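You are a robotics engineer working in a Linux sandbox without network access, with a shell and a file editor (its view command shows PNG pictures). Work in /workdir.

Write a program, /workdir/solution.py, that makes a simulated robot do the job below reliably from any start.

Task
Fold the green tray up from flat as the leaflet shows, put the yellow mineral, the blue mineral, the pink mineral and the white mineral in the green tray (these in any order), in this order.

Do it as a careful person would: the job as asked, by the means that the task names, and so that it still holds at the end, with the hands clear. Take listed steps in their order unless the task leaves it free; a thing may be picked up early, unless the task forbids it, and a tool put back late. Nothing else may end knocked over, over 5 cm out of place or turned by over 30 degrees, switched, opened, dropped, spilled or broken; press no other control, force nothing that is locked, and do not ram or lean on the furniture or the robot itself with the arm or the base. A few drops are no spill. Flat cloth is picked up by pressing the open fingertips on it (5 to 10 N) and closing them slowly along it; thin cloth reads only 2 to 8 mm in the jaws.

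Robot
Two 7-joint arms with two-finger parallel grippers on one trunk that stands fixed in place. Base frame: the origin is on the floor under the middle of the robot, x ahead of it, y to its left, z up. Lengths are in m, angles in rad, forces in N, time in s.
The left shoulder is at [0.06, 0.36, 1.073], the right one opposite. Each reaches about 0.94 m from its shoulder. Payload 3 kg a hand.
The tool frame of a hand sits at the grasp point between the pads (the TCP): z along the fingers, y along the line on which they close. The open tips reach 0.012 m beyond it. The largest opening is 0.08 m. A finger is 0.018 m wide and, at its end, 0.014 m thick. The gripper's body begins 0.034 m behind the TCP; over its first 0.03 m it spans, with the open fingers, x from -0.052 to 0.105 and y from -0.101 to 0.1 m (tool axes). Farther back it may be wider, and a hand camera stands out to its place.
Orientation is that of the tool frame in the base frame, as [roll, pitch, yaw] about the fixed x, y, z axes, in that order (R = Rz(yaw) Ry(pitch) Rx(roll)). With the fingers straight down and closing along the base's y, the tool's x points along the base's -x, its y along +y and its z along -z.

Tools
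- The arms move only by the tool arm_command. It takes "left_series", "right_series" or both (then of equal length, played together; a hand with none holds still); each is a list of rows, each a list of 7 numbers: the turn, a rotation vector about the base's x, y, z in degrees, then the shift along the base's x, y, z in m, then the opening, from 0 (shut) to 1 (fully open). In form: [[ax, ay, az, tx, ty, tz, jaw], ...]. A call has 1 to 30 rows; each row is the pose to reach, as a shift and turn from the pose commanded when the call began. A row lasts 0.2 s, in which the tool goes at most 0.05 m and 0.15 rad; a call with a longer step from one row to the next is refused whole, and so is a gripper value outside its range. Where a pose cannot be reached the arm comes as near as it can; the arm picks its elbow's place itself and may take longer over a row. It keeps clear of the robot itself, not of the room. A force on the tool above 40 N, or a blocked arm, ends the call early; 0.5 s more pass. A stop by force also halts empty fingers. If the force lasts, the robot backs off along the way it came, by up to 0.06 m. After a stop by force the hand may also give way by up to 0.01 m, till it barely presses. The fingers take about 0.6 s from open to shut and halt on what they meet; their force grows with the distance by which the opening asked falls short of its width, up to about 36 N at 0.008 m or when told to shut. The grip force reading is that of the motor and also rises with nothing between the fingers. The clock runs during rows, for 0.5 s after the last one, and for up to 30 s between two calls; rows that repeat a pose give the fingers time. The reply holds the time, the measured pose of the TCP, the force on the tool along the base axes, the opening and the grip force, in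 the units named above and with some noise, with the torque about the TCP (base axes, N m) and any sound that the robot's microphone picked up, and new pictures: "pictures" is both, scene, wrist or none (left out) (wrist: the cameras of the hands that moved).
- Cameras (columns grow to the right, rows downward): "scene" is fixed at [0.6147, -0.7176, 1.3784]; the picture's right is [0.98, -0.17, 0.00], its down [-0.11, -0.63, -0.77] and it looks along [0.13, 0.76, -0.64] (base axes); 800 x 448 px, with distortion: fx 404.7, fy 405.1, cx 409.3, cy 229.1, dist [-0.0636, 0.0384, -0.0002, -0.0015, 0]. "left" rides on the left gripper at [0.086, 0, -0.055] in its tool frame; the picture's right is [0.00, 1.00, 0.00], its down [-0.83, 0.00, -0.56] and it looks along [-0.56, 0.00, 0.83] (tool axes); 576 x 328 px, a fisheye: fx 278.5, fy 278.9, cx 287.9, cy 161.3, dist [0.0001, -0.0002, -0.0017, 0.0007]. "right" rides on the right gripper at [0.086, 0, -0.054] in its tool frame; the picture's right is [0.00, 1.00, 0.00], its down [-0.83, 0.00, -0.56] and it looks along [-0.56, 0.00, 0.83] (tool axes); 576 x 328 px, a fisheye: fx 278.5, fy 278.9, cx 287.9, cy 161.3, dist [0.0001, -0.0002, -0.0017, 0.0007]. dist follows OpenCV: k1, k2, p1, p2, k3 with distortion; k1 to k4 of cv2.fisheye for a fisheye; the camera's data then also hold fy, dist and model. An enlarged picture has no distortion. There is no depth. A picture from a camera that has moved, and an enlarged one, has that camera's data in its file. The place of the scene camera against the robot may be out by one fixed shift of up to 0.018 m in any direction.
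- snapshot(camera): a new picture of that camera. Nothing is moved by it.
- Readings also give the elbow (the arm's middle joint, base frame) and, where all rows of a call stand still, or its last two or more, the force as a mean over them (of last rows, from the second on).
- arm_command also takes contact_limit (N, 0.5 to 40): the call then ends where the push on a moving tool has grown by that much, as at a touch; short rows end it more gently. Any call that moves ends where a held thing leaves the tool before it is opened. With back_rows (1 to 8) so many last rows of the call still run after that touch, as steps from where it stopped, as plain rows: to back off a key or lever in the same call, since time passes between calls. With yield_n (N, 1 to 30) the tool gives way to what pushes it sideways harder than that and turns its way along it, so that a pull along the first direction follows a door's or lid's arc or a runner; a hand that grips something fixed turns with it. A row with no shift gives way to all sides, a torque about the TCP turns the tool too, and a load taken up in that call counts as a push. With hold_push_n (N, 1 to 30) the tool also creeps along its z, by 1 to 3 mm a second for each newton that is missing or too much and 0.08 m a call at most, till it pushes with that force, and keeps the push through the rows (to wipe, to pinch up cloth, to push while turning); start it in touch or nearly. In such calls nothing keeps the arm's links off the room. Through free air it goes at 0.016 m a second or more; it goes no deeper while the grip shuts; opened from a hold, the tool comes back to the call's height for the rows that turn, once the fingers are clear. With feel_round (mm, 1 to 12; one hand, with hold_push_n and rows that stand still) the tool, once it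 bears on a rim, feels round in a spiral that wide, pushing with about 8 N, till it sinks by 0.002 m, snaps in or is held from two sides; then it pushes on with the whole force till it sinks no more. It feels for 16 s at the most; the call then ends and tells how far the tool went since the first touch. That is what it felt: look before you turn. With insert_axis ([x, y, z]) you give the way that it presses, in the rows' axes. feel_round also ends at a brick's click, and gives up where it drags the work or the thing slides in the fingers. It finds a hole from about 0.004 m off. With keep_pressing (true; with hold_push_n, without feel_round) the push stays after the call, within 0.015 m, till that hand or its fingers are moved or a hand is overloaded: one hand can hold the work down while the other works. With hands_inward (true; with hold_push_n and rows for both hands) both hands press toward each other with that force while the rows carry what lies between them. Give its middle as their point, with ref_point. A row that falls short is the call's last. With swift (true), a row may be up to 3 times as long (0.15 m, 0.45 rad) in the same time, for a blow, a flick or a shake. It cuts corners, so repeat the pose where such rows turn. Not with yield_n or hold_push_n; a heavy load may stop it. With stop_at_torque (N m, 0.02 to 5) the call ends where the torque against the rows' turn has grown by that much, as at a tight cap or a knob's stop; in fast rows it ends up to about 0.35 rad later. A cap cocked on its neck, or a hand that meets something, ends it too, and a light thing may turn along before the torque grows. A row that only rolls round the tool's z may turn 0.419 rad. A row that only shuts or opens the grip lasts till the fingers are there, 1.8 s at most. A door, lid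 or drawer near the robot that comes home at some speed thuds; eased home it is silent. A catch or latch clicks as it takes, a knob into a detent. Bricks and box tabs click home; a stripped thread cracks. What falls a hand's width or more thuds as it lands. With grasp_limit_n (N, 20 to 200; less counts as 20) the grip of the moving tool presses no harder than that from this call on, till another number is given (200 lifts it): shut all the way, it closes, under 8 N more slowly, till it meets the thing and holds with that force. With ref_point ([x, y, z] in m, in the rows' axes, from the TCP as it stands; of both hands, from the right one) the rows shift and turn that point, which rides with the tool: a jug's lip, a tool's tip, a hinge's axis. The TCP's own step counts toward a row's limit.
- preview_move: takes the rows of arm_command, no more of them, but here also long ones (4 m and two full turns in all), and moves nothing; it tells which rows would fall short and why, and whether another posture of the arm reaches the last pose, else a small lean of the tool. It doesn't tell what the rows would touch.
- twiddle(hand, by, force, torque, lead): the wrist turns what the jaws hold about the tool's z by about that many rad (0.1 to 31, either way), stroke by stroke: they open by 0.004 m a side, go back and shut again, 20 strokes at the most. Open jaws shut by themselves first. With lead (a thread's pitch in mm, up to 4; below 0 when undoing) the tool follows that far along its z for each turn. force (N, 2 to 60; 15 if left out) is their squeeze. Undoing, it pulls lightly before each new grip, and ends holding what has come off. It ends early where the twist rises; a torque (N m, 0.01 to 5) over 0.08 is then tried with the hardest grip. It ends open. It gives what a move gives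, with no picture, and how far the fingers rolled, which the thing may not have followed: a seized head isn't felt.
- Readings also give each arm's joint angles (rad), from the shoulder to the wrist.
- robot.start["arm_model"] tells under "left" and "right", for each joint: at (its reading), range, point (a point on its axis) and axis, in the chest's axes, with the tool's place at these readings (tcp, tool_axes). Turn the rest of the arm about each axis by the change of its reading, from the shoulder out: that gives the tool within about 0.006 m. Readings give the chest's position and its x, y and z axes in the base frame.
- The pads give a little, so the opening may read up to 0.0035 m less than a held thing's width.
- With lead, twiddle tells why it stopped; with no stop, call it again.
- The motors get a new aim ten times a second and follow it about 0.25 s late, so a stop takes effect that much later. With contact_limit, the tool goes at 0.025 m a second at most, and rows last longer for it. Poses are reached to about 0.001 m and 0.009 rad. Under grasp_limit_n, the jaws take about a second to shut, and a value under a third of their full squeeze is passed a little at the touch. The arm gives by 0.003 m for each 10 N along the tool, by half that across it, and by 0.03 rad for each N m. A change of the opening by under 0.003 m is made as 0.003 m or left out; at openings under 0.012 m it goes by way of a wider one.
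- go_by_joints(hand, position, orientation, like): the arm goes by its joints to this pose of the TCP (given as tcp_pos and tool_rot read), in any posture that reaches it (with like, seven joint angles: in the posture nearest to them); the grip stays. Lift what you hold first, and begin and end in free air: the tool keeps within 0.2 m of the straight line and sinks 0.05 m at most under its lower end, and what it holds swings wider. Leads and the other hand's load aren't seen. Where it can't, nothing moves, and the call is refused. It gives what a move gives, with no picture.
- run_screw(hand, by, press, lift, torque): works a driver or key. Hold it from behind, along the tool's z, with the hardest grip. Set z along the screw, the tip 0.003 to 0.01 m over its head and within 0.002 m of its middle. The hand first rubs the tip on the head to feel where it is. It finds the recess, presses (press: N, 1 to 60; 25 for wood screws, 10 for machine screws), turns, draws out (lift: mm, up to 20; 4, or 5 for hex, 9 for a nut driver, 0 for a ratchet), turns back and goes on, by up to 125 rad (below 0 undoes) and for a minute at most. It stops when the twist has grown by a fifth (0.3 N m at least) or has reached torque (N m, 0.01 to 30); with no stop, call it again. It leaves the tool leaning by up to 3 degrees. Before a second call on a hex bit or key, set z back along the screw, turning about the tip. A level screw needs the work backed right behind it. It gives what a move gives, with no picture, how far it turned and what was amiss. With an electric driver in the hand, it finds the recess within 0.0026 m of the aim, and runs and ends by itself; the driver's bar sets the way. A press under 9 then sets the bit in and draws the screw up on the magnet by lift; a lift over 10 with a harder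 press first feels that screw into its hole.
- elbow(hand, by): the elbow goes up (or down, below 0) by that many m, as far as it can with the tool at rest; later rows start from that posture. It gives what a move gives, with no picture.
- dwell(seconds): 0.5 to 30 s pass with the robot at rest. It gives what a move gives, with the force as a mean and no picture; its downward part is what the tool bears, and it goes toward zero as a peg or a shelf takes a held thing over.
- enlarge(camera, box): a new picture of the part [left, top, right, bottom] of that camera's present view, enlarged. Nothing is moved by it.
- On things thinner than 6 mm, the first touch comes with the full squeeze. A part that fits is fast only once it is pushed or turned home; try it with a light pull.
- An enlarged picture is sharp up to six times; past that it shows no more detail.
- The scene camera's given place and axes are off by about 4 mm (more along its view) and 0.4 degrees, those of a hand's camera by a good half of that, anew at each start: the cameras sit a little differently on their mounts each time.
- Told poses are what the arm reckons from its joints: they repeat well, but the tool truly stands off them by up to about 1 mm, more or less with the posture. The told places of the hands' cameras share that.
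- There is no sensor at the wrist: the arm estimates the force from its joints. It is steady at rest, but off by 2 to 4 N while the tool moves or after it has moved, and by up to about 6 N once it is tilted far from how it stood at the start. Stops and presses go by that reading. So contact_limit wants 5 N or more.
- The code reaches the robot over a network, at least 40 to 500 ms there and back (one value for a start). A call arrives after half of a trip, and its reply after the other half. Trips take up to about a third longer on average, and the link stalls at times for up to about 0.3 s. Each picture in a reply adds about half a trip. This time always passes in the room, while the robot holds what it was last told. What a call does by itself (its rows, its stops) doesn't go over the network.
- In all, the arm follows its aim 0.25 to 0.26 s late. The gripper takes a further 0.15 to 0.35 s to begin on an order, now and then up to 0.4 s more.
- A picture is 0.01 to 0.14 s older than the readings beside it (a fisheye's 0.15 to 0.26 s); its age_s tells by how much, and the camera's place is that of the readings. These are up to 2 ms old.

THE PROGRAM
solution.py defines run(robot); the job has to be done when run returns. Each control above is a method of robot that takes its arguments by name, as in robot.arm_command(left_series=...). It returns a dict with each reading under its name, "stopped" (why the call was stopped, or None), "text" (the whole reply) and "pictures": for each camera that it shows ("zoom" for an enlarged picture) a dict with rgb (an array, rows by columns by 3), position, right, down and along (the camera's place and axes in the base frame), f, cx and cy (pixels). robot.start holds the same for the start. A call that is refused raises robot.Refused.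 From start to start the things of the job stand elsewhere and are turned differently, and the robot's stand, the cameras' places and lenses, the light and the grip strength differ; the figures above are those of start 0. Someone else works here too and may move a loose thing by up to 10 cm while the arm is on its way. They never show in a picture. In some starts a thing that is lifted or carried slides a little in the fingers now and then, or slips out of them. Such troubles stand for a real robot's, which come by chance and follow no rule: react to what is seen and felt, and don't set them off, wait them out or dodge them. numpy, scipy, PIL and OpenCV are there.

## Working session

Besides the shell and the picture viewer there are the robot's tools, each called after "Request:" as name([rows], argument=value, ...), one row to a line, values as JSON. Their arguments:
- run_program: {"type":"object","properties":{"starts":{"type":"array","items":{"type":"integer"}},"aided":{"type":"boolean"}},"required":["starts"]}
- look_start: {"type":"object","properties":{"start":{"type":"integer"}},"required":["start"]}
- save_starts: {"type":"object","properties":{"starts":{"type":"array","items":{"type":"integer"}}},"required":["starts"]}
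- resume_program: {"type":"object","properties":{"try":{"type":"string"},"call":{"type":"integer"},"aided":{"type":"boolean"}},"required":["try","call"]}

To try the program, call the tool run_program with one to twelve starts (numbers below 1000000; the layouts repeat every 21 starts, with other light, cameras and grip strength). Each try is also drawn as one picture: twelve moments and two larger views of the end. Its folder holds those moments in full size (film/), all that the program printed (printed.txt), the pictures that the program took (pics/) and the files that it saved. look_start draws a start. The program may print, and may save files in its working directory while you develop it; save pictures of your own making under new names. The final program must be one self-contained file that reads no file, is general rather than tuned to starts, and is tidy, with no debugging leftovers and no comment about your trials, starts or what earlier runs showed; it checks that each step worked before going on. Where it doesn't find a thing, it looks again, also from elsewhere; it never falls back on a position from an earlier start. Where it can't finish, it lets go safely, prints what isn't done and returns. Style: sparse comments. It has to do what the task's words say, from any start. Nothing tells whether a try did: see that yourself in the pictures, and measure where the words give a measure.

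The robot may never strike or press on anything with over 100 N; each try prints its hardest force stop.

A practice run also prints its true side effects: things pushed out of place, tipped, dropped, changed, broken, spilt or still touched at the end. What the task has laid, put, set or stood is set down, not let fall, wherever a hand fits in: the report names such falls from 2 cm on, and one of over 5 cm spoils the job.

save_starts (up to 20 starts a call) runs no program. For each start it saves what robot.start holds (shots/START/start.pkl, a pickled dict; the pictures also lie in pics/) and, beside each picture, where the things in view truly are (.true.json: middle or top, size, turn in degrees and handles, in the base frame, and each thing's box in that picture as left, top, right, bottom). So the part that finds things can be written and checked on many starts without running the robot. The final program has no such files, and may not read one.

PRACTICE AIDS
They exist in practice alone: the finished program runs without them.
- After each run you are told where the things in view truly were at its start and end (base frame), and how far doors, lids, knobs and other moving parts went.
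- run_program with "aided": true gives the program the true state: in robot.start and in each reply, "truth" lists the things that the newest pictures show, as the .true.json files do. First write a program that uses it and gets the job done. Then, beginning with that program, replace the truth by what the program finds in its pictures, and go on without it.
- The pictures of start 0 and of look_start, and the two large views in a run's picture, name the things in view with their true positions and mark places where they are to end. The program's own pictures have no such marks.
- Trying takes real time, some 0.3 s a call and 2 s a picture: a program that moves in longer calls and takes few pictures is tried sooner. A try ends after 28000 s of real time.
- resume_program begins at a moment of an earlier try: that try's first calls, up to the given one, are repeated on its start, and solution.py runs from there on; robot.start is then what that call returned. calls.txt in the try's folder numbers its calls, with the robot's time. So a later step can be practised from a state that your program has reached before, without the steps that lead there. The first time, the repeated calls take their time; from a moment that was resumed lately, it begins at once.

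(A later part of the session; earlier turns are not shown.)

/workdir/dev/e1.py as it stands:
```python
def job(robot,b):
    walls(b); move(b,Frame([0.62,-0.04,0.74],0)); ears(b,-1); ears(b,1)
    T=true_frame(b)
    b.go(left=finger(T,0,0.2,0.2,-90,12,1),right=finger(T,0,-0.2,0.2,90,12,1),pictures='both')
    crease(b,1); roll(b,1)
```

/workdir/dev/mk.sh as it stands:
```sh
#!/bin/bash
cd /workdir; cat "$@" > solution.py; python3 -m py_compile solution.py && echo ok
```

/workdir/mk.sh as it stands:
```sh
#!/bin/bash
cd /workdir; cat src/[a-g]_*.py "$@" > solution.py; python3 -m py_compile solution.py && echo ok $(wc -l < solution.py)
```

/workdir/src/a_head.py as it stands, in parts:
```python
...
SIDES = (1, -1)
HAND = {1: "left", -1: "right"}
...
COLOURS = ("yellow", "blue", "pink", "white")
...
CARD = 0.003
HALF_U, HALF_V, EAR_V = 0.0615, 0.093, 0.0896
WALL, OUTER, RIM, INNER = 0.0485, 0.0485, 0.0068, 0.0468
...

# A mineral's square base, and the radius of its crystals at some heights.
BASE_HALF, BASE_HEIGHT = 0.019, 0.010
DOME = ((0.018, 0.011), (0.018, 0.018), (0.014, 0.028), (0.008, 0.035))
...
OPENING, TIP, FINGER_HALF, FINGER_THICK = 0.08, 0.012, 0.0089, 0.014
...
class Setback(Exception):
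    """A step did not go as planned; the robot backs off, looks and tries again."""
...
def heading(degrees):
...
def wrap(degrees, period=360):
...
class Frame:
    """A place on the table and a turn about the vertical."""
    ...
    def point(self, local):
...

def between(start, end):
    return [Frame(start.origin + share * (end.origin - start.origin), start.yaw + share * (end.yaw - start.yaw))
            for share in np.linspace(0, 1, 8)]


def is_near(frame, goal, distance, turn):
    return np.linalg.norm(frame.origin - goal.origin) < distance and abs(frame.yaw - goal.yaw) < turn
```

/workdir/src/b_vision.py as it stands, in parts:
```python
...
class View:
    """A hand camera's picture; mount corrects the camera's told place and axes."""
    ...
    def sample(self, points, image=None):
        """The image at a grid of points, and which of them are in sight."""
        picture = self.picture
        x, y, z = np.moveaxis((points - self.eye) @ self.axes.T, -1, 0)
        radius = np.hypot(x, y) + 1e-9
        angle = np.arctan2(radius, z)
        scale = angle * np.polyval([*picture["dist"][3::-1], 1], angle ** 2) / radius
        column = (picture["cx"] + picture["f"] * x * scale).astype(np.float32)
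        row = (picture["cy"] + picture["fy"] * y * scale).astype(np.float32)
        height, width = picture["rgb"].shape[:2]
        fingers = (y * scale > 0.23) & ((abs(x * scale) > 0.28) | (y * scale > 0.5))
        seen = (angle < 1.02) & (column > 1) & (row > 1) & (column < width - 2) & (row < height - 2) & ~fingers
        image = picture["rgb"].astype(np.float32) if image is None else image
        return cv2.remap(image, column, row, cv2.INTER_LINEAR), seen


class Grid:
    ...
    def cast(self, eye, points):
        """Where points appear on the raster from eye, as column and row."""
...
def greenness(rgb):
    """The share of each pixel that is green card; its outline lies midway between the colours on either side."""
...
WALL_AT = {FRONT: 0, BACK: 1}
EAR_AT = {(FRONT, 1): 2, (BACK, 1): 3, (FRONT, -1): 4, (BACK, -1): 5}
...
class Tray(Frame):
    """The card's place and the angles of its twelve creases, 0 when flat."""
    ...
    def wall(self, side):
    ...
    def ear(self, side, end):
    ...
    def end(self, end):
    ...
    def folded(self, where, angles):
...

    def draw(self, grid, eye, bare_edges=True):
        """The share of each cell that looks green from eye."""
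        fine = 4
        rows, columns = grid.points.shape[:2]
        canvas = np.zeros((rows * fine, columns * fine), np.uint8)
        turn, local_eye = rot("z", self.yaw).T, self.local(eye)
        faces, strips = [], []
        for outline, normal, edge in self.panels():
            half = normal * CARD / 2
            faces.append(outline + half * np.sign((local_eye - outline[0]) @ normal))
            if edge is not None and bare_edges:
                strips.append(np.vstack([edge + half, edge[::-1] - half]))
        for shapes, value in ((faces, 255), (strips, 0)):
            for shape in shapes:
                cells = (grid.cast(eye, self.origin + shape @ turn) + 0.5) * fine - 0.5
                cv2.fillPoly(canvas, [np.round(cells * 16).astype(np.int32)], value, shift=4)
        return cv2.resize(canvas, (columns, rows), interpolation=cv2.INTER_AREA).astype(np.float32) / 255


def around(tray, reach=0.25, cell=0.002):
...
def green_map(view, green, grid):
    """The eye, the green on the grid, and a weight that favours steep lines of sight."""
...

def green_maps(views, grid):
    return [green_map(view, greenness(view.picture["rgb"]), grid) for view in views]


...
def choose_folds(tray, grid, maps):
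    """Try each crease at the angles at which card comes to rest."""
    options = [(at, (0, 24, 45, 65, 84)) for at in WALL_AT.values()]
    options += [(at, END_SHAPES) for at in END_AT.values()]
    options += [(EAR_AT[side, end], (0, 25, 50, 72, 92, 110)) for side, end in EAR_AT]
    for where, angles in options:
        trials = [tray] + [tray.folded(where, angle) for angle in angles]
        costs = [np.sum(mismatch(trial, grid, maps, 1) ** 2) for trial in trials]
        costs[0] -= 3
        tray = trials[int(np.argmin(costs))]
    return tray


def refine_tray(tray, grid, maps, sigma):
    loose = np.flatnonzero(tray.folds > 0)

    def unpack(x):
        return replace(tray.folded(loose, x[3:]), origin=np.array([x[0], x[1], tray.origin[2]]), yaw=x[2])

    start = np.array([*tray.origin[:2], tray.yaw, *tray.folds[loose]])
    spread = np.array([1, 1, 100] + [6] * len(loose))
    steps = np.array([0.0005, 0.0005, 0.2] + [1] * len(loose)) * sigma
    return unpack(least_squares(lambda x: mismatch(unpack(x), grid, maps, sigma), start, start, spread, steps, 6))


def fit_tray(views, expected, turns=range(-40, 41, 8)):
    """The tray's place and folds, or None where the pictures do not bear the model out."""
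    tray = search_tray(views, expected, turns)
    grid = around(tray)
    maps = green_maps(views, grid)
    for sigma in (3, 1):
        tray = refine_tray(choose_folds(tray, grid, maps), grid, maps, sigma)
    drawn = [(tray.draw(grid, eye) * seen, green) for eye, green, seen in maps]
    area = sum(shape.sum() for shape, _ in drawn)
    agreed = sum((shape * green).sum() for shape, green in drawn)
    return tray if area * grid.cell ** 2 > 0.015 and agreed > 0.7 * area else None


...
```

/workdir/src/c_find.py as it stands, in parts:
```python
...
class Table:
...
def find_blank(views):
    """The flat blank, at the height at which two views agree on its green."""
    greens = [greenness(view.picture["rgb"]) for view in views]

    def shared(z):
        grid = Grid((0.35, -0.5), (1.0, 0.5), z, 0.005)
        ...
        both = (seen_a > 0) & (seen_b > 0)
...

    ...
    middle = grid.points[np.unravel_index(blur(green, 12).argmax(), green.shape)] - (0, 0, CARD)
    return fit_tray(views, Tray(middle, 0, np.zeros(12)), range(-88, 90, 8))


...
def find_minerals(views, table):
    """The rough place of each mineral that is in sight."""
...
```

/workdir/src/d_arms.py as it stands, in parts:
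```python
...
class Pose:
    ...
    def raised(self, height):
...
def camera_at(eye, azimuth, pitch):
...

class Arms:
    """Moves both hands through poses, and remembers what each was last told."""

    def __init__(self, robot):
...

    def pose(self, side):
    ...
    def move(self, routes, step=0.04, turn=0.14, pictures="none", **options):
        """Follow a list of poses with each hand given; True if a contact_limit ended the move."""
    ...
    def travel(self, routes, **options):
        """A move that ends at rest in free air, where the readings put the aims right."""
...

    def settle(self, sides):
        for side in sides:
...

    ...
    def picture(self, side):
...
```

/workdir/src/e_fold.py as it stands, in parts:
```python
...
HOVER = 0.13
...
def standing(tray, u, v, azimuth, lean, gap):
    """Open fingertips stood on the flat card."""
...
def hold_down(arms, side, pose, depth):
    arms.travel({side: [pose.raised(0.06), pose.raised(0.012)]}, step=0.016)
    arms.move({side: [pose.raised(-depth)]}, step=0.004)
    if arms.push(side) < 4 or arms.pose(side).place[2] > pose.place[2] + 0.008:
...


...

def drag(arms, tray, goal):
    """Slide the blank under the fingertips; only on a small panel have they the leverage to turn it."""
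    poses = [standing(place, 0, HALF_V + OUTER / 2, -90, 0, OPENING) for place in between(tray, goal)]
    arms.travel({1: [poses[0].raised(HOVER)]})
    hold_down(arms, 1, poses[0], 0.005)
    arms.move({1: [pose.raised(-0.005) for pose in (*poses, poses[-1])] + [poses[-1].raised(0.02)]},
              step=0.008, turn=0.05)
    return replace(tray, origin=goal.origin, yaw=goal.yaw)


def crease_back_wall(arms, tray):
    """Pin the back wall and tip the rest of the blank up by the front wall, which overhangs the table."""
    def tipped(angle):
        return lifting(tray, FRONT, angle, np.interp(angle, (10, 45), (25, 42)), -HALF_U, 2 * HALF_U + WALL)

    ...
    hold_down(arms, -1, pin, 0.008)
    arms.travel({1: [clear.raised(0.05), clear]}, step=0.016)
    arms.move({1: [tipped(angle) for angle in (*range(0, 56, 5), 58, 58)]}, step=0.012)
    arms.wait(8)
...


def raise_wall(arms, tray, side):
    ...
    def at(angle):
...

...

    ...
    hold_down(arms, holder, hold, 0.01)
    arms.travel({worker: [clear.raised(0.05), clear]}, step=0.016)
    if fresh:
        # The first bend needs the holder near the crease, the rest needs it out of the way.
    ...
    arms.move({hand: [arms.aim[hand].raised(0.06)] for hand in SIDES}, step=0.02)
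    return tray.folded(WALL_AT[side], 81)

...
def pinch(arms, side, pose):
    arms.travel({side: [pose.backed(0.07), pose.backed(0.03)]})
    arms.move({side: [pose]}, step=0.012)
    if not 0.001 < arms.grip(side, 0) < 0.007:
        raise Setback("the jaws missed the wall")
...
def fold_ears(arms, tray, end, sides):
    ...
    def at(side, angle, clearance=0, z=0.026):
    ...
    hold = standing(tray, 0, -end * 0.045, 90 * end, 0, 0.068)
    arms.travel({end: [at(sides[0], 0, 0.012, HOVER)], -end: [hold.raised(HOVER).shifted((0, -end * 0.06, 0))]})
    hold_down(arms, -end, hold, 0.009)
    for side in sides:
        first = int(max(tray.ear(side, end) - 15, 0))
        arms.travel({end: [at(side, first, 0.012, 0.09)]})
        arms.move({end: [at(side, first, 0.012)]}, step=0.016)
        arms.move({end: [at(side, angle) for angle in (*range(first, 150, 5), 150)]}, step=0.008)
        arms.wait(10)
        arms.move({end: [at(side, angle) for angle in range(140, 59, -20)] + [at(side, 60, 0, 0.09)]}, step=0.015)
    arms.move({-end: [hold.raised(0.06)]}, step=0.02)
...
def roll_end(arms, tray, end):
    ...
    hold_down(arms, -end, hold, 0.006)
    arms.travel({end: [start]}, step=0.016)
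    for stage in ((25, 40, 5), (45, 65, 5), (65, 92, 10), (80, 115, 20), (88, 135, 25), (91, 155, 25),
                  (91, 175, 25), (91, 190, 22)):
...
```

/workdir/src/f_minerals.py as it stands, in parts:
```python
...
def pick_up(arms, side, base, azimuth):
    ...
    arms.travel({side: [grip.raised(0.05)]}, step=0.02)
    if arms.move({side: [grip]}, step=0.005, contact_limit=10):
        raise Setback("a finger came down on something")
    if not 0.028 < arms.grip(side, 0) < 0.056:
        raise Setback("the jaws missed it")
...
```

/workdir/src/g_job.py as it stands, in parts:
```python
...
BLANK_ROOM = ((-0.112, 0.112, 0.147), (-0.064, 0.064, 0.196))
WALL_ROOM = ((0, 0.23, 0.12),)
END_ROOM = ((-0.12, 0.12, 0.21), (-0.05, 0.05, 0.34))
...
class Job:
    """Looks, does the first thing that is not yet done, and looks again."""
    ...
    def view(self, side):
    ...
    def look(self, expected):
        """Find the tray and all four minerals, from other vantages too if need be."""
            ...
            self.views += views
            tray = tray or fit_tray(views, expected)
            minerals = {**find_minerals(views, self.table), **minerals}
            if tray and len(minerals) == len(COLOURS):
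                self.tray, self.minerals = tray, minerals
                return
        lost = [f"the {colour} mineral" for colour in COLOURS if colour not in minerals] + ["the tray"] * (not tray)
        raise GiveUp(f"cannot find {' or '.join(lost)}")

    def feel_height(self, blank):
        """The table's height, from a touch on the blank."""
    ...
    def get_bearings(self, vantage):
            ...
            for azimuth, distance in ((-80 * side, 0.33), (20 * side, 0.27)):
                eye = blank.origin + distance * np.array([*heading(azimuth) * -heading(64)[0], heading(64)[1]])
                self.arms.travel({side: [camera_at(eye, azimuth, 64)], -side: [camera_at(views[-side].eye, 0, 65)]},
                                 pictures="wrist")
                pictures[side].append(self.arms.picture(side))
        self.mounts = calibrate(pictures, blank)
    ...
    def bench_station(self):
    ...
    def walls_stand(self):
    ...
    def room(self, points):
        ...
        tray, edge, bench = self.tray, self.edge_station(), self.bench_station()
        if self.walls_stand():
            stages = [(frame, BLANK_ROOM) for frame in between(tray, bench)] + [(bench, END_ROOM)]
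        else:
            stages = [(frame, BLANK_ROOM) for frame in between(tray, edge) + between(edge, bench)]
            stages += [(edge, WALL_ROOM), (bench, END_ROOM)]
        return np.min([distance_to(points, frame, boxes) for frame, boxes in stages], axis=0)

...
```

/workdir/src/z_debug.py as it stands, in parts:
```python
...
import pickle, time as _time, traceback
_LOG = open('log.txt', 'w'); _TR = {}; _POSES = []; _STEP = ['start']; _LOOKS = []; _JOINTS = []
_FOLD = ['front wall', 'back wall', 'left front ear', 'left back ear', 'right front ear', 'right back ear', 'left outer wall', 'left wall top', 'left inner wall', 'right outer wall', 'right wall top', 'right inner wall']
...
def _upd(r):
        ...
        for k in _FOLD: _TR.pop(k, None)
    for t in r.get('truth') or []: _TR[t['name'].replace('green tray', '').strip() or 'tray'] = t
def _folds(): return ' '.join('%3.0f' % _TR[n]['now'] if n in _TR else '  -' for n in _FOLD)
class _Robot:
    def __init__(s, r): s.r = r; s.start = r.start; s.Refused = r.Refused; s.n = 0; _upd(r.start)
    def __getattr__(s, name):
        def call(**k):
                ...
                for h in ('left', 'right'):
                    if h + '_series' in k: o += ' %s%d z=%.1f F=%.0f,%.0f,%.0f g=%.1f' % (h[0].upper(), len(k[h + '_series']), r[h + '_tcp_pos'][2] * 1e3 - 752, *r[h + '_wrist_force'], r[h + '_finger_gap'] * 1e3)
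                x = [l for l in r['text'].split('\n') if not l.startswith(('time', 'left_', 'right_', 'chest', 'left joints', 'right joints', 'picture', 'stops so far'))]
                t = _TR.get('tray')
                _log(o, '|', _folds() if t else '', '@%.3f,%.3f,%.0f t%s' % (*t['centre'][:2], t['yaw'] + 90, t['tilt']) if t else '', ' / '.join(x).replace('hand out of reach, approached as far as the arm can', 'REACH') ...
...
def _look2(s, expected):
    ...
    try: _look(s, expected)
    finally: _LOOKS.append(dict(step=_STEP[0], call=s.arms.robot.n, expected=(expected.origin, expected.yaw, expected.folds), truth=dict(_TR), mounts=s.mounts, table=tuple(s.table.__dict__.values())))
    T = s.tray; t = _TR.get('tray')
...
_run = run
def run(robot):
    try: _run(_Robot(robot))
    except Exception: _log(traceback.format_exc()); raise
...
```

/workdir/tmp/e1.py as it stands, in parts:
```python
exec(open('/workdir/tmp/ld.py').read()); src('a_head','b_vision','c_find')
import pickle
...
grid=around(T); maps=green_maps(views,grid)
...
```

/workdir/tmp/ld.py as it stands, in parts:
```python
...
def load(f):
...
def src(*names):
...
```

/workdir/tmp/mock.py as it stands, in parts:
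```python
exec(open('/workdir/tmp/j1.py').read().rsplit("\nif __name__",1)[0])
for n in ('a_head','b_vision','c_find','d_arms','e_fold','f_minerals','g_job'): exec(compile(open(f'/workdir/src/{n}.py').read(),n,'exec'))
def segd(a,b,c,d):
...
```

View /workdir/tmp/m1.png

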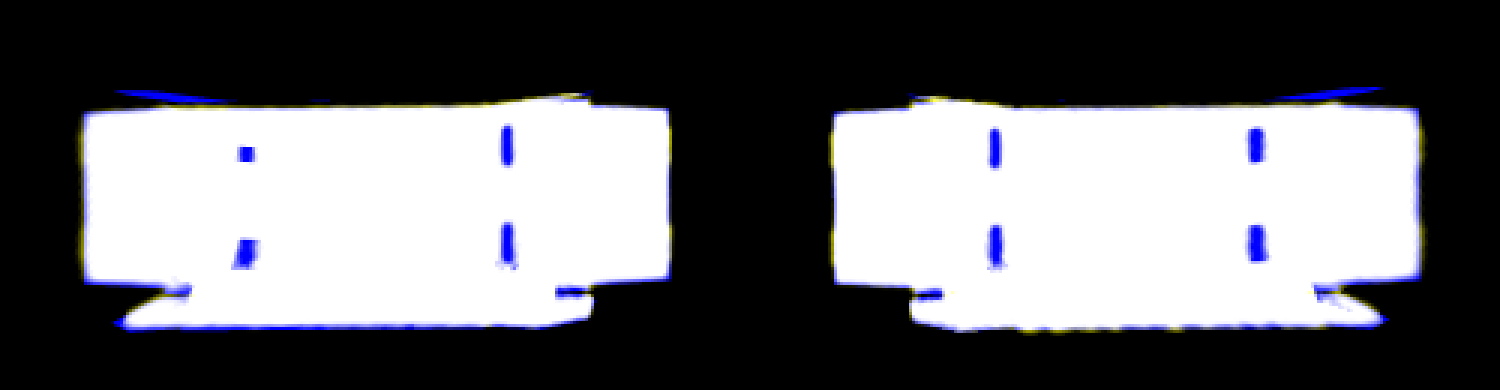

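```bash
cd /workdir && cat > tmp/ed.py <<'EOF'
def ed(p,*pairs):
    p='/workdir/src/'+p+'.py'; s=open(p).read()
    for a,b in zip(pairs[::2],pairs[1::2]):
        assert s.count(a)==1,(s.count(a),a)
        s=s.replace(a,b)
    open(p,'w').write(s)
def cut(p,a,b,new):
    p='/workdir/src/'+p+'.py'; s=open(p).read(); i=s.index(a); j=s.index(b,i+1) if b else len(s)
    open(p,'w').write(s[:i]+new+s[j:])
EOF
python3 - <<'EOF'
exec(open('/workdir/tmp/ed.py').read())
ed('a_head','''
# A mineral's square base''','''SLOT = np.array([(0.019, 0.0845, CARD), (0.046, 0.0845, CARD), (0.046, 0.0885, CARD), (0.019, 0.0885, CARD)])

# A mineral's square base''')
ed('b_vision','def draw(self, grid, eye, bare_edges=True):','def draw(self, grid, eye):',
'if edge is not None and bare_edges:','if edge is not None:',
'''        for shapes, value in ((faces, 255), (strips, 0)):''','''        slots = [SLOT * (side, end, 1) for side, end in EAR_AT]
        for shapes, value in ((faces[:1], 255), (slots, 0), (faces[1:], 255), (strips, 0)):''',
'(0, 25, 50, 72, 92, 110))','(-7, 25, 50, 72, 92, 110))',
'''    options += [(EAR_AT[side, end], (-7, 25, 50, 72, 92, 110)) for side, end in EAR_AT]''',
'''    options += [(EAR_AT[side, end], (-7, 25, 50, 72, 92, 110)) for side, end in EAR_AT if tray.wall(side) > 45]''',
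'loose = np.flatnonzero(tray.folds > 0)','loose = np.flatnonzero(tray.folds)',
'''def green_maps(views, grid):
    return [green_map(view, greenness(view.picture["rgb"]), grid) for view in views]
''','''def green_maps(views, grid, minerals=()):
    maps = [green_map(view, greenness(view.picture["rgb"]), grid) for view in views]
    for (eye, _, seen), place in product(maps, minerals):
        for z in (0.005, 0.025):
            middle = np.round(grid.cast(eye, place + (0, 0, z))).astype(int)
            cv2.circle(seen, middle.tolist(), round(0.028 / grid.cell), 0, -1)
    return maps
''',
'def fit_tray(views, expected, turns=range(-40, 41, 8)):','def fit_tray(views, expected, minerals=(), turns=range(-40, 41, 8)):',
'''    maps = green_maps(views, grid)
    for sigma''','''    maps = green_maps(views, grid, minerals)
    for sigma''',
'area * grid.cell ** 2 > 0.015','area * grid.cell ** 2 > 0.01')
ed('c_find','Tray(middle, 0, np.zeros(12)), range(-88, 90, 8))','Tray(middle, 0, np.zeros(12)), turns=range(-88, 90, 8))')
ed('d_arms','''    def settle(self, sides):''','''    def reach(self, side, pose):
        """The last stretch to a pose near the work, given up at a touch."""
        if self.move({side: [pose]}, step=0.005, contact_limit=8):
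            raise Setback("a finger came down on something")

    def settle(self, sides):''',
'''class Arms:''','''def camera_on(point, azimuth, distance):
    return camera_at(point + distance * np.array([*heading(azimuth) * -heading(64)[0], heading(64)[1]]), azimuth, 64)


class Arms:''')
ed('e_fold','''    arms.travel({side: [pose.raised(0.06), pose.raised(0.012)]}, step=0.016)
''','''    arms.travel({side: [pose.raised(0.06)]})
    arms.reach(side, pose.raised(0.008))
''',
'''    arms.travel({1: [clear.raised(0.05), clear]}, step=0.016)
''','''    arms.travel({1: [clear.raised(0.05)]})
    arms.reach(1, clear)
''',
'''    arms.travel({worker: [clear.raised(0.05), clear]}, step=0.016)
''','''    arms.travel({worker: [clear.raised(0.05)]})
    arms.reach(worker, clear)
''',
'''    return tray.folded(WALL_AT[side], 81)''','''    return tray.folded([WALL_AT[side], EAR_AT[side, 1], EAR_AT[side, -1]], (84, -7, -7))''',
'''    arms.move({side: [pose]}, step=0.012)
''','''    arms.reach(side, pose)
''',
'''at(sides[0], 0, 0.012, HOVER)''','''at(sides[0], 0, 0.018, HOVER)''',
'''        first = int(max(tray.ear(side, end) - 15, 0))
        arms.travel({end: [at(side, first, 0.012, 0.09)]})
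        arms.move({end: [at(side, first, 0.012)]}, step=0.016)
        arms.move({end: [at(side, angle) for angle in (*range(first, 150, 5), 150)]}, step=0.008)
''','''        arms.travel({end: [at(side, 0, 0.018, 0.075)]})
        arms.reach(end, at(side, 0, 0.018))
        arms.move({end: [at(side, angle) for angle in (*range(0, 150, 10), 150)]}, step=0.008)
''',
'at(side, 60, 0, 0.09)','at(side, 60, 0, 0.075)',
'''    arms.travel({end: [start]}, step=0.016)
''','''    arms.reach(end, start)
''')
cut('e_fold','def drag(','def crease_back_wall','''def drag(arms, tray, goal):
    """Slide the blank under the fingertips. Only on a small panel have they the leverage to turn it, and it lags."""
    after = between(tray, goal, min(1, 50 / (abs(goal.yaw - tray.yaw) + 1)))
    way = [between(tray, after, share) for share in np.linspace(0, 1, 8)]
    poses = [standing(place, 0, HALF_V + OUTER / 2, -90 + 0.4 * (place.yaw - way[4].yaw), 0, OPENING) for place in way]
    arms.travel({1: [poses[0].raised(HOVER)]})
    hold_down(arms, 1, poses[0], 0.005)
    arms.move({1: [pose.raised(-0.005) for pose in (*poses, poses[-1])] + [poses[-1].raised(0.02)]},
              step=0.008, turn=0.06)
    return replace(tray, origin=after.origin, yaw=after.yaw)


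''')
cut('a_head','def between(','def is_near','''def between(start, end, share):
    return Frame(start.origin + share * (end.origin - start.origin), start.yaw + share * (end.yaw - start.yaw))


''')
ed('f_minerals','''    if arms.move({side: [grip]}, step=0.005, contact_limit=10):
        raise Setback("a finger came down on something")
''','''    arms.reach(side, grip)
''')
ed('g_job','''                eye = blank.origin + distance * np.array([*heading(azimuth) * -heading(64)[0], heading(64)[1]])
                self.arms.travel({side: [camera_at(eye, azimuth, 64)], -side: [camera_at(views[-side].eye, 0, 65)]},
                                 pictures="wrist")
''','''                self.arms.travel({side: [camera_on(blank.origin, azimuth, distance)],
                                  -side: [camera_at(views[-side].eye, 0, 65)]}, pictures="wrist")
''',
'''        if self.walls_stand():
            stages = [(frame, BLANK_ROOM) for frame in between(tray, bench)] + [(bench, END_ROOM)]
        else:
            stages = [(frame, BLANK_ROOM) for frame in between(tray, edge) + between(edge, bench)]
            stages += [(edge, WALL_ROOM), (bench, END_ROOM)]
''','''        legs, stages = [(tray, bench)], [(bench, END_ROOM)]
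        if not self.walls_stand():
            legs, stages = [(tray, edge), (edge, bench)], [(edge, WALL_ROOM), *stages]
        stages += [(between(*leg, share), BLANK_ROOM) for leg in legs for share in np.linspace(0, 1, 8)]
''',
'''            tray = tray or fit_tray(views, expected)
            minerals = {**find_minerals(views, self.table), **minerals}
            if tray and len(minerals) == len(COLOURS):
                self.tray, self.minerals = tray, minerals
                return
''','''            minerals = {**find_minerals(views, self.table), **minerals}
            tray = tray or fit_tray(views, expected, minerals.values())
            if tray and len(minerals) == len(COLOURS):
                self.tray, self.minerals = tray, minerals
                if is_near(tray, self.bench_station(), 0.04, 20):
                    self.inspect_ends(views, expected)
                return
''',
'''    def feel_height(self, blank):''','''    def inspect_ends(self, views, expected):
        """Ears and end walls show best from above the ends."""
        self.arms.travel({side: [camera_on(self.tray.point((0, 0.08 * side, 0)), -90 * side, 0.33)] for side in SIDES},
                         pictures="wrist")
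        views = views + [self.view(side) for side in SIDES]
        self.views += views[2:]
        self.tray = fit_tray(views, replace(self.tray, folds=expected.folds), self.minerals.values(), (0,)) or self.tray

    def feel_height(self, blank):''')
ed('z_debug',"truth=dict(_TR),","truth=dict(_TR), last=dict(_LAST), sums=[int(v.picture['rgb'].sum()) for v in s.views],",
"_LOG = open","_LAST = {}; _LOG = open",
"or 'tray'] = t\n","or 'tray'] = t\n    _LAST.update(_TR)\n")
EOF
python3 tmp/e1.py | sed 's/np.float32//g' | tail -4; sh mk.sh src/z_debug.py
```

```text
2 [(-20, (154.2)), (-14, (121.5)), (-8, (100.6)), (-4, (101.5)), (0, (117.3)), (8, (117.7)), (25, (122.1)), (50, (113.5)), (72, (130.6)), (92, (136.2)), (110, (129.4))]
3 [(-20, (208.6)), (-14, (149.5)), (-8, (104.9)), (-4, (103.3)), (0, (116.3)), (8, (164.4)), (25, (223.9)), (50, (279.5)), (72, (281.5)), (92, (306.1)), (110, (308.3))]
4 [(-20, (147.2)), (-14, (119.7)), (-8, (100.6)), (-4, (103.7)), (0, (119.9)), (8, (119.2)), (25, (124.1)), (50, (118.7)), (72, (120.7)), (92, (139.9)), (110, (124.2))]
5 [(-20, (208.3)), (-14, (148.1)), (-8, (103.7)), (-4, (104.2)), (0, (119.1)), (8, (164.7)), (25, (229.7)), (50, (289.7)), (72, (296.8)), (92, (321.7)), (110, (316.3))]
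ok 1258
```

Request:
run_program(starts=[16], aided=true)

```text
start 16: the program ran to its end; ended at 791 s after 276 calls; force stops 1, the hardest at 40 N; side effects: sp halite was dropped, not set down; white mineral was let fall 5 cm into its place; picture: runs/044_start16/film.png
truly, at the start (base frame, m): green tray middle [0.737, -0.031, 0.741], turned -95.0 degrees; yellow mineral middle [0.653, 0.224, 0.758], turned -118.0 degrees; green tray inside top [0.741, -0.031, 0.743], turned -95.0 degrees; blue mineral middle [0.816, 0.25, 0.759], turned -109.0 degrees; pink mineral middle [0.602, -0.316, 0.759], turned -114.0 degrees; white mineral middle [0.791, -0.348, 0.759], turned -101.0 degrees; green tray right front ear middle [0.642, -0.14, 0.741], turned to 0.0 degrees (shut 90.0, open 0.0); green tray left inner wall middle [0.752, 0.141, 0.741], turned to 0.0 degrees (shut 90.0, open 0.0); green tray left front ear middle [0.663, 0.093, 0.741], turned to 0.0 degrees (shut 90.0, open 0.0); green tray left wall top middle [0.749, 0.114, 0.741], turned to 0.0 degrees (shut 90.0, open 0.0); green tray left outer wall middle [0.747, 0.086, 0.741], turned to 0.0 degrees (shut 90.0, open 0.0); green tray right inner wall middle [0.722, -0.202, 0.741], turned to 0.0 degrees (shut 90.0, open 0.0); green tray right wall top middle [0.724, -0.175, 0.741], turned to 0.0 degrees (shut 90.0, open 0.0); green tray right outer wall middle [0.726, -0.148, 0.741], turned to 0.0 degrees (shut 90.0, open 0.0); green tray front wall middle [0.651, -0.023, 0.741], turned to 0.0 degrees (shut 90.0, open 0.0); green tray left back ear middle [0.831, 0.079, 0.741], turned to 0.0 degrees (shut 90.0, open 0.0)
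truly, at the end (base frame, m): green tray middle [0.62, -0.04, 0.741], turned -91.0 degrees; yellow mineral middle [0.652, -0.043, 0.761], turned -45.0 degrees; green tray inside top [0.624, -0.04, 0.743], turned -91.0 degrees; blue mineral middle [0.601, -0.04, 0.762], turned -92.0 degrees; pink mineral middle [0.624, -0.089, 0.762], turned 0.0 degrees; white mineral middle [0.607, 0.025, 0.761], turned 90.0 degrees; green tray left wall top middle [0.621, 0.05, 0.79], turned to 88.6 degrees (shut 90.0, open 0.0); green tray left inner wall middle [0.621, 0.046, 0.766], turned to 90.5 degrees (shut 90.0, open 0.0); green tray left outer wall middle [0.621, 0.054, 0.766], turned to 89.4 degrees (shut 90.0, open 0.0); green tray back wall middle [0.681, -0.041, 0.766], turned to 89.4 degrees (shut 90.0, open 0.0); green tray left back ear middle [0.656, 0.05, 0.765], turned to 89.5 degrees (shut 90.0, open 0.0); green tray left front ear middle [0.586, 0.051, 0.765], turned to 89.5 degrees (shut 90.0, open 0.0); green tray front wall middle [0.558, -0.039, 0.766], turned to 89.4 degrees (shut 90.0, open 0.0); green tray right wall top middle [0.618, -0.13, 0.79], turned to 89.2 degrees (shut 90.0, open 0.0); green tray right inner wall middle [0.618, -0.126, 0.766], turned to 89.9 degrees (shut 90.0, open 0.0); green tray right outer wall middle [0.618, -0.133, 0.766], turned to 89.4 degrees (shut 90.0, open 0.0)
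truly, parts that move: green tray right front ear turns from 90 (shut) to 0 (open) degrees: 0 at the start, -18.6 to 152.6 on the way, 89.5 at the end; green tray left inner wall turns from 90 (shut) to 0 (open) degrees: 0 at the start, 0 to 108.3 on the way, 90.5 at the end; green tray left front ear turns from 90 (shut) to 0 (open) degrees: 0 at the start, -18.6 to 152.1 on the way, 89.5 at the end; green tray left wall top turns from 90 (shut) to 0 (open) degrees: 0 at the start, 0 to 98.8 on the way, 88.6 at the end; green tray left outer wall turns from 90 (shut) to 0 (open) degrees: 0 at the start, 0 to 91.7 on the way, 89.4 at the end; green tray right inner wall turns from 90 (shut) to 0 (open) degrees: 0 at the start, 0 to 108.3 on the way, 89.9 at the end; green tray right wall top turns from 90 (shut) to 0 (open) degrees: 0 at the start, 0 to 98.9 on the way, 89.2 at the end; green tray right outer wall turns from 90 (shut) to 0 (open) degrees: 0 at the start, 0 to 90.6 on the way, 89.4 at the end
Trying to raise the front wall: a hand met something.
Trying to put the white mineral in the tray: a pose was out of reach.
Not done: a pose was out of reach.
```

```bash
cd /workdir && ./lg.py 044
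```

```text
== 044_start16
top,front,right,left=0.7405,0.5145,-0.4603,0.3817 > 0.737,-0.031,-5
move yellow aside #13 aim -30 -30.0 [1.9 0.6] -2.0 > 0.736,-0.031,-5
move pink aside #23 aim -24 -24.0 [ 0.9 -0.7] 0.0 > 0.737,-0.030,-5
slide #33 > 0.614,-0.034,-39
slide #39 > 0.591,-0.020,-47
slide #45 > 0.582,-0.015,-50
crease back wall #51 > 0.583,-0.017,-48 B=24/24
raise front wall #62 [#72 40N] > 0.585,-0.017,-48 F=34/33
raise front wall #77 > 0.586,-0.018,-48 F=85/85 LF=-8/-7 RF=-8
raise back wall #88 > 0.586,-0.018,-48 B=84/85 LB=-8 RB=-9/-8
set tray square on table #99 > 0.614,-0.037,0 V4
fold left ears in #109 > 0.615,-0.038,0 V4 LF=90/91 LB=89/89
fold right ears in #126 > 0.616,-0.038,0 V4 RF=90/91 RB=90/90
crease left end #143 > 0.618,-0.039,-0 V4 Lo=33/35 Lt=10/8
roll left end in #157 [#174 lost] [#176 lost] [#181 click, click] > 0.619,-0.041,-1 V4 B=91 Lo=87/89 Lt=90/89 Li=90/90
crease right end #187 > 0.621,-0.044,-1 V4 Ro=32/38 Rt=12/1
roll right end in #201 [#221 lost] [#225 click, click] > 0.625,-0.042,-1 V4 ERR4.5,-0.6,-0.1 LF=110/90 Ro=89/89 Rt=90/89 Ri=90/90
put yellow in tray #231 aim -45 -44.0 [0.2 1.3] 43.0 > 0.624,-0.041,-1 V4 ERR4.3,0.2,-0.1 LF=110/90
put blue in tray #243 aim -12 -12.0 [-3.9  1.3] 7.0 > 0.624,-0.041,-1 V4 ERR3.7,-0.2,0.1 LF=110/90
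put pink in tray #254 aim 0 0.0 [-0.8 -0.7] 0.0 > 0.624,-0.041,-1 V4 ERR4.1,-0.0,-0.1 LF=110/90
put white in tray #265 aim -12 -12.0 [ 4.  -0.8] -1.0 [#271 right REACH: row 16 (row 16: the arm would meet the other arm; short by 0.015 m and 0.07 rad)] [#274 right REACH: row 1 (row 1: the arm would meet the other arm; short by 0.023 m and 0.0 rad)] [#276 right REACH: row 1 (row 1: the arm would meet the other arm; short by 0.012 m and 0.0 rad)]
```

View /workdir/runs/044_start16/film.png

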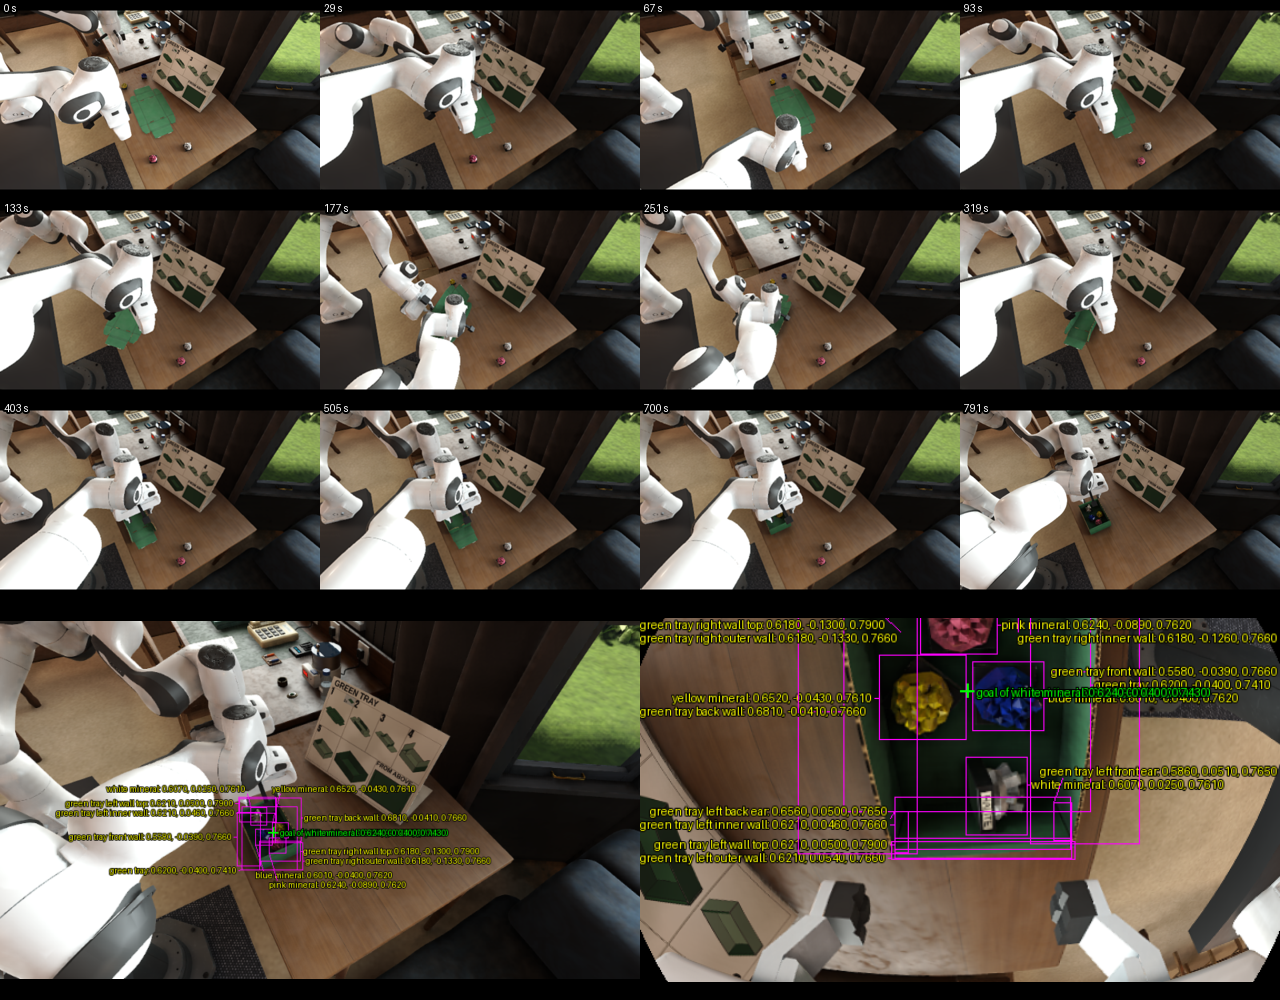

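```bash
cd /workdir && ./lg.py 044 66 76 | cut -c1-200; ./lg.py 044 157 186 | cut -c1-170;  ./lg.py 044 232 241 | cut -c1-120 | grep -v "^ err"; ls runs/044_start16/pics | grep png | tail -28 | tr '\n' ' '
```

```text
== 044_start16
 #66 t=199 R5 z=3.7 F=-5,-4,22 g=55.8 | 0 24 0 0 0 0 1 0 - 1 0 - @0.583,-0.017,-48 t0 
 #67 t=201 L4 z=22.2 F=-1,0,1 g=8.0 | 0 24 0 0 0 0 1 0 - 1 0 - @0.583,-0.017,-48 t0 
 #68 t=204 L11 z=-27.3 F=2,1,0 g=8.0 | 0 24 0 0 0 0 1 0 - 1 0 - @0.583,-0.017,-48 t0 
 #69 t=210 L26 z=-6.1 F=-1,-0,0 g=8.0 | 32 24 0 0 0 0 1 0 - 1 0 - @0.583,-0.017,-48 t0 
 #70 t=211 R3 z=16.2 F=2,2,-0 g=55.9 | 32 24 0 0 0 0 1 0 - 1 0 - @0.583,-0.017,-48 t0 
 #71 t=214 R10 z=4.0 F=-4,-2,22 g=56.3 | 32 24 - 0 0 0 1 0 - 1 0 0 @0.583,-0.017,-48 t0 
 #72 t=217 L26 z=31.5 F=-1,-0,-2 g=8.0 | 57 24 - 0 0 0 1 0 - 1 0 0 @0.585,-0.019,-48 t4 stopped in row 12 (right hand): passed its limit at 40 N (the readings are from after the stop); the commanded p
 #73 t=219 L3 z=31.1 F=-3,-2,-2 g=22.8 | 56 24 - 0 0 0 1 0 - 1 0 0 @0.586,-0.019,-48 t4 
 #74 t=221 L5 z=84.9 F=-0,0,-2 g=23.0 | 33 24 0 0 0 0 1 0 - 1 0 - @0.585,-0.018,-48 t0 
 #75 t=222 R3 z=4.3 F=1,-1,2 g=70.9 | 33 24 0 0 0 0 1 0 - 1 0 - @0.585,-0.018,-48 t0 
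 #76 t=224 R5 z=63.8 F=1,1,-1 g=71.1 | 33 24 0 0 0 0 1 0 - 1 0 - @0.585,-0.018,-48 t0 
== 044_start16
 #157 t=505 L13 z=218.9 F=-0,1,1 g=79.7 R13 z=218.9 F=1,1,1 g=79.9 | - - 91 89 91 90 35 8 1 0 0 0 @0.617,-0.039,0 t0 
LOOK views=4 cpu=2.0 0.6178,-0.0387,-0.1 est 84 84 91 90 90 90 33 10 4 0 0 0
 err 0.8,0.3,-0.1 true - - 91 89 91 90 35 8 1 0 0 0 y(0.716,0.234|2 t0) b(0.812,0.248|4 t0) p(0.716,-0.392|3 t0) w(0.788,-0.342|6 t0)
STEP roll the left end in after call 157 {}
 #158 t=510 L13 z=133.1 F=1,-0,-1 g=39.9 R13 z=133.1 F=1,0,-1 g=68.9 | 85 84 - 89 91 90 35 8 1 0 0 - @0.617,-0.039,0 t0 
 #159 t=511 R3 z=63.7 F=0,0,0 g=68.9 | 85 84 91 - 91 90 - 8 1 0 0 0 @0.617,-0.039,0 t0 
 #160 t=514 R11 z=12.2 F=1,1,2 g=68.9 | 85 84 91 - 91 90 - 8 1 0 0 0 @0.617,-0.039,0 t0 
 #161 t=516 R4 z=3.2 F=-1,-3,16 g=68.9 | 85 84 91 - 91 90 - 8 1 0 0 0 @0.617,-0.039,0 t0 
 #162 t=521 L20 z=33.9 F=-1,-3,1 g=39.9 | 85 84 - - 91 90 35 8 1 0 0 0 @0.617,-0.039,0 t0 
 #163 t=522 L4 z=43.9 F=-2,5,5 g=39.1 | 85 84 - - 91 90 31 18 10 0 0 0 @0.617,-0.039,0 t0 
 #164 t=524 L5 z=66.1 F=-1,0,1 g=39.8 | 84 84 - 89 91 90 53 13 5 0 0 - @0.617,-0.039,0 t0 
 #165 t=525 L4 z=76.9 F=-0,2,-0 g=39.8 | 84 84 - 89 91 90 70 13 5 0 0 - @0.617,-0.039,0 t0 
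 #166 t=527 L4 z=73.1 F=-1,1,1 g=39.8 | 84 84 91 89 91 90 88 13 5 0 - - @0.617,-0.039,0 t0 
 #167 t=528 L3 z=65.0 F=-1,5,2 g=39.4 | 84 84 104 102 91 90 92 30 12 0 - - @0.617,-0.039,0 t0 
 #168 t=530 L3 z=60.7 F=-2,6,2 g=39.6 | 84 83 106 104 91 90 92 48 12 0 - - @0.618,-0.039,0 t0 
 #169 t=531 L2 z=50.8 F=1,2,5 g=40.1 | 84 83 101 100 91 90 91 65 11 0 - - @0.618,-0.039,0 t0 
 #170 t=532 L1 z=43.9 F=-0,2,7 g=40.5 | 84 83 98 97 91 90 91 78 11 0 - - @0.618,-0.039,0 t0 
 #171 t=534 R10 z=133.9 F=1,-0,-2 g=68.9 | 84 83 92 95 91 90 90 82 10 - 0 - @0.617,-0.040,0 t0 
 #172 t=536 L5 z=33.8 F=-2,0,4 g=37.2 | 85 86 92 94 91 90 90 94 20 - 0 - @0.618,-0.039,0 t0 
 #173 t=538 L4 z=27.0 F=-0,1,3 g=30.4 | 86 87 91 93 91 90 90 99 36 - 0 - @0.617,-0.039,0 t0 
 #174 t=539 L4 z=24.1 F=-1,-1,0 g=25.2 | 86 87 90 92 91 90 90 98 50 - 0 - @0.617,-0.040,0 t0 stopped in row 3 (left hand): the held thing left the tool; the commanded pos
 #175 t=541 L5 z=14.4 F=1,1,3 g=25.3 | 86 87 90 91 91 90 90 98 57 - 0 - @0.617,-0.039,0 t0 
 #176 t=543 L3 z=13.1 F=-1,1,-2 g=18.4 | 85 86 90 90 90 90 90 70 108 - 0 - @0.617,-0.042,0 t0 stopped in row 3 (left hand): the held thing left the tool; the commanded po
 #177 t=544 L3 z=12.7 F=-1,1,-2 g=12.4 | 85 86 90 90 90 90 90 70 108 - 0 - @0.616,-0.041,0 t0 
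 #178 t=546 L5 z=6.7 F=-2,2,5 g=12.4 | 85 86 90 90 90 90 90 70 108 - 0 - @0.617,-0.041,0 t0 
 #179 t=547 L3 z=6.6 F=-5,2,14 g=12.4 | 85 86 90 90 90 90 90 70 108 - 0 - @0.617,-0.041,0 t0 
 #180 t=549 L3 z=6.6 F=-4,2,13 g=9.2 | 85 86 90 90 90 90 90 73 108 - 0 - @0.617,-0.042,0 t0 
 #181 t=550 L3 z=4.8 F=-3,2,9 g=14.3 | 88 88 90 90 90 90 90 88 91 - 0 - @0.617,-0.041,0 t0 heard: click, click
 #182 t=552 L3 z=4.5 F=-2,0,10 g=9.4 | 88 88 90 90 90 90 90 89 91 - 0 - @0.617,-0.042,0 t0 
 #183 t=553 L3 z=4.7 F=-3,2,8 g=14.3 | 88 88 90 90 90 90 90 89 91 - 0 - @0.617,-0.042,0 t0 
 #184 t=555 L8 z=20.8 F=-1,0,-1 g=20.2 | 88 88 90 90 90 90 89 89 90 - 0 - @0.617,-0.042,0 t0 
 #185 t=558 L5 z=80.7 F=-2,-1,-1 g=35.4 | 88 88 90 90 90 90 89 89 90 - 0 - @0.617,-0.042,0 t0 
 #186 t=561 L15 z=303.9 F=-2,-0,0 g=80.1 R15 z=303.3 F=2,-0,-1 g=79.9 | - - 90 90 90 90 89 89 90 0 0 0 @0.617,-0.042,0 t0 
== 044_start16
 #232 t=671 L14 z=91.5 F=-0,1,0 g=78.7 | - - 90 90 90 90 89 89 90 89 89 90 @0.620,-0.041,-1 t0 
AIM yellow 1 [0.7182 0.2353 0.7405] -45 -44.0 [0.2 1.3] 43.0
 #233 t=674 L7 z=55.8 F=-0,-0,-1 g=65.6 | - - 90 90 90 90 89 89 90 89 89 90 @0.620,-0.041,-1 t0 
 #234 t=676 L10 z=6.3 F=-1,-1,-1 g=65.6 | - - 90 90 90 90 89 89 90 89 89 90 @0.620,-0.041,-1 t0 
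 #235 t=678 L3 z=6.0 F=-1,-1,-0 g=52.4 | - - 90 90 90 90 89 89 90 89 89 90 @0.620,-0.041,-1 t0 
 #236 t=680 L6 z=70.8 F=-0,0,-2 g=52.4 | - - 90 90 90 90 89 89 90 89 89 90 @0.620,-0.041,-1 t0 
 #237 t=684 L13 z=71.1 F=1,0,-2 g=52.4 | 89 89 - 90 - 90 89 89 90 89 89 90 @0.620,-0.041,-1 t0 
 #238 t=687 L13 z=8.4 F=-0,-1,1 g=52.4 | 89 89 - 90 - 90 89 89 90 89 89 90 @0.620,-0.041,-1 t0 
 #239 t=689 L3 z=7.6 F=-1,-1,-0 g=64.4 | 89 89 - 90 - 90 89 89 90 89 89 90 @0.620,-0.041,-1 t0 
 #240 t=690 L5 z=78.3 F=-0,-1,-2 g=64.4 | 89 89 - 90 - 90 89 89 90 89 89 90 @0.620,-0.041,-1 t0 
 #241 t=694 L15 z=303.4 F=-0,-0,1 g=80.1 R15 z=304.0 F=3,-1,-2 g=79.9 | - - 90 90 90 90 89 89 90 89 89 90 @0.620,-0.041,
228_left.png 228_right.png 243_left.png 243_right.png 244_left.png 244_right.png 274_left.png 274_right.png 276_left.png 276_right.png 277_left.png 286_left.png 286_right.png 288_left.png 288_right.png 290_left.png 299_left.png 299_right.png 300_left.png 300_right.png 301_right.png 311_left.png 311_right.png 312_left.png 312_right.png 313_right.png 322_left.png 322_right.png 
```

```bash
cd /workdir && cat >> src/z_debug.py <<'EOF'

_RESUME = None
_begin = Job.begin
def _begin2(s):
    if not _RESUME: return _begin(s)
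    s.mounts = {k: np.array(v) for k, v in _RESUME['mounts'].items()}; s.table = Table(*_RESUME['table']); _STEP[0] = 'resumed'
    s.clicks.update(_RESUME.get('clicks', {}))
    o, y, f = _RESUME['expected']; s.look(Tray(np.array(o), y, np.array(f)))
Job.begin = _begin2
EOF
python3 - <<'EOF'
exec(open('/workdir/tmp/ed.py').read())
ed('z_debug',"s.n = 0; _upd(r.start)","""s.n = _RESUME['call'] if _RESUME else 0; _upd(r.start)
    def patch(s):
        s.start = dict(s.start); s.start.setdefault('arm_model', {HAND[k]: {'point': [[0.06, 0.36 * k, 0]]} for k in SIDES}); return s""",
"_run(_Robot(robot))","_run(_Robot(robot).patch())",
"mounts=s.mounts,","mounts=s.mounts, clicks=dict(s.clicks),",
"""r[h + '_finger_gap'] * 1e3)
""","""r[h + '_finger_gap'] * 1e3)
                    elif np.linalg.norm(r[h + '_wrist_force']) > 6: o += ' (%s %.0f)' % (h[0].upper(), np.linalg.norm(r[h + '_wrist_force']))
""")
EOF
cat > res.py <<'EOF'
#!/usr/bin/env python3
# res.py RUN CALL [stopstep...] : build a dev program that resumes after the look ending at CALL
import sys,glob,pickle,os,numpy as np
d=glob.glob('/workdir/runs/'+sys.argv[1]+'*')[0]
L=[l for l in pickle.load(open(d+'/dump.pkl','rb'))[1] if l['call']==int(sys.argv[2])][0]
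o,y,f=L['expected']
R=dict(call=L['call'],mounts={k:v.tolist() for k,v in L['mounts'].items()},table=[float(v) for v in L['table']],expected=(o.tolist(),float(y),f.tolist()),clicks=L.get('clicks',{}))
extra=open('/workdir/tmp/extra.py').read() if os.path.exists('/workdir/tmp/extra.py') else ''
open('/workdir/tmp/zz.py','w').write(f'_RESUME = {R!r}\n_STOP = {sys.argv[3:]!r}\n'+extra)
os.system('sh /workdir/mk.sh src/z_debug.py tmp/zz.py'); print(d.split('/')[-1])
EOF
chmod +x res.py
cat > tmp/e2.py <<'EOF'
exec(open('/workdir/tmp/ld.py').read()); src('a_head','b_vision','c_find')
import pickle
def pics_of(d):
    P={}
    for f in sorted(glob.glob(d+'/pics/*_left.png')+glob.glob(d+'/pics/*_right.png')):
        p=load(f); p['side']=1 if 'left' in f.split('/')[-1] else -1; p['file']=f; P[int(p['rgb'].sum())]=p
    return P
FOLD=['front wall','back wall','left front ear','left back ear','right front ear','right back ear','left outer wall','left wall top','left inner wall','right outer wall','right wall top','right inner wall']
def looks(run):
    d=glob.glob('/workdir/runs/'+run+'*')[0]; P=pics_of(d)
    for l in pickle.load(open(d+'/dump.pkl','rb'))[1]:
        l['views']=[View(P[s],l['mounts'][P[s]['side']]) for s in l['sums']]; l['exp']=Tray(*l['expected']); l['tab']=Table(*l['table'])
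        T=l['last']
        if 'tray' in T: l['true']=Tray(np.array([*T['tray']['centre'][:2],l['table'][0]]),wrap(T['tray']['yaw']+90,180),np.array([T[n]['now'] if n in T else 0 for n in FOLD],float))
        yield l
def overlay(T,views,minerals=(),f='tmp/m1.png',k=2):
    grid=around(T); maps=green_maps(views,grid,minerals)
    a=[np.dstack([T.draw(grid,e)*255,g*255,g*255])*(0.35+0.65*(s>0))[...,None] for e,g,s in maps]
    b=[v.sample(grid.points)[0][...,::-1] for v in views]
    im=np.vstack([np.hstack([x[65:185,35:215] for x in y]) for y in (a,b)]).astype(np.uint8)
    cv2.imwrite(f,cv2.resize(im,None,fx=k,fy=k,interpolation=cv2.INTER_NEAREST))
if __name__=='__main__':
    l=[l for l in looks(sys.argv[1]) if l['call']==int(sys.argv[2])][0]
    print(l['true']); overlay(l['true'],l['views'])
EOF
python3 tmp/e2.py 044 231
```

```text
Tray(origin=array([ 0.62, -0.04,  0.74]), yaw=-1.0, folds=array([89.4, 89.4, 89.5, 89.5, 89.5, 89.5, 89.4, 88.8, 90.4, 89.4, 89.2, 89.9]))
```

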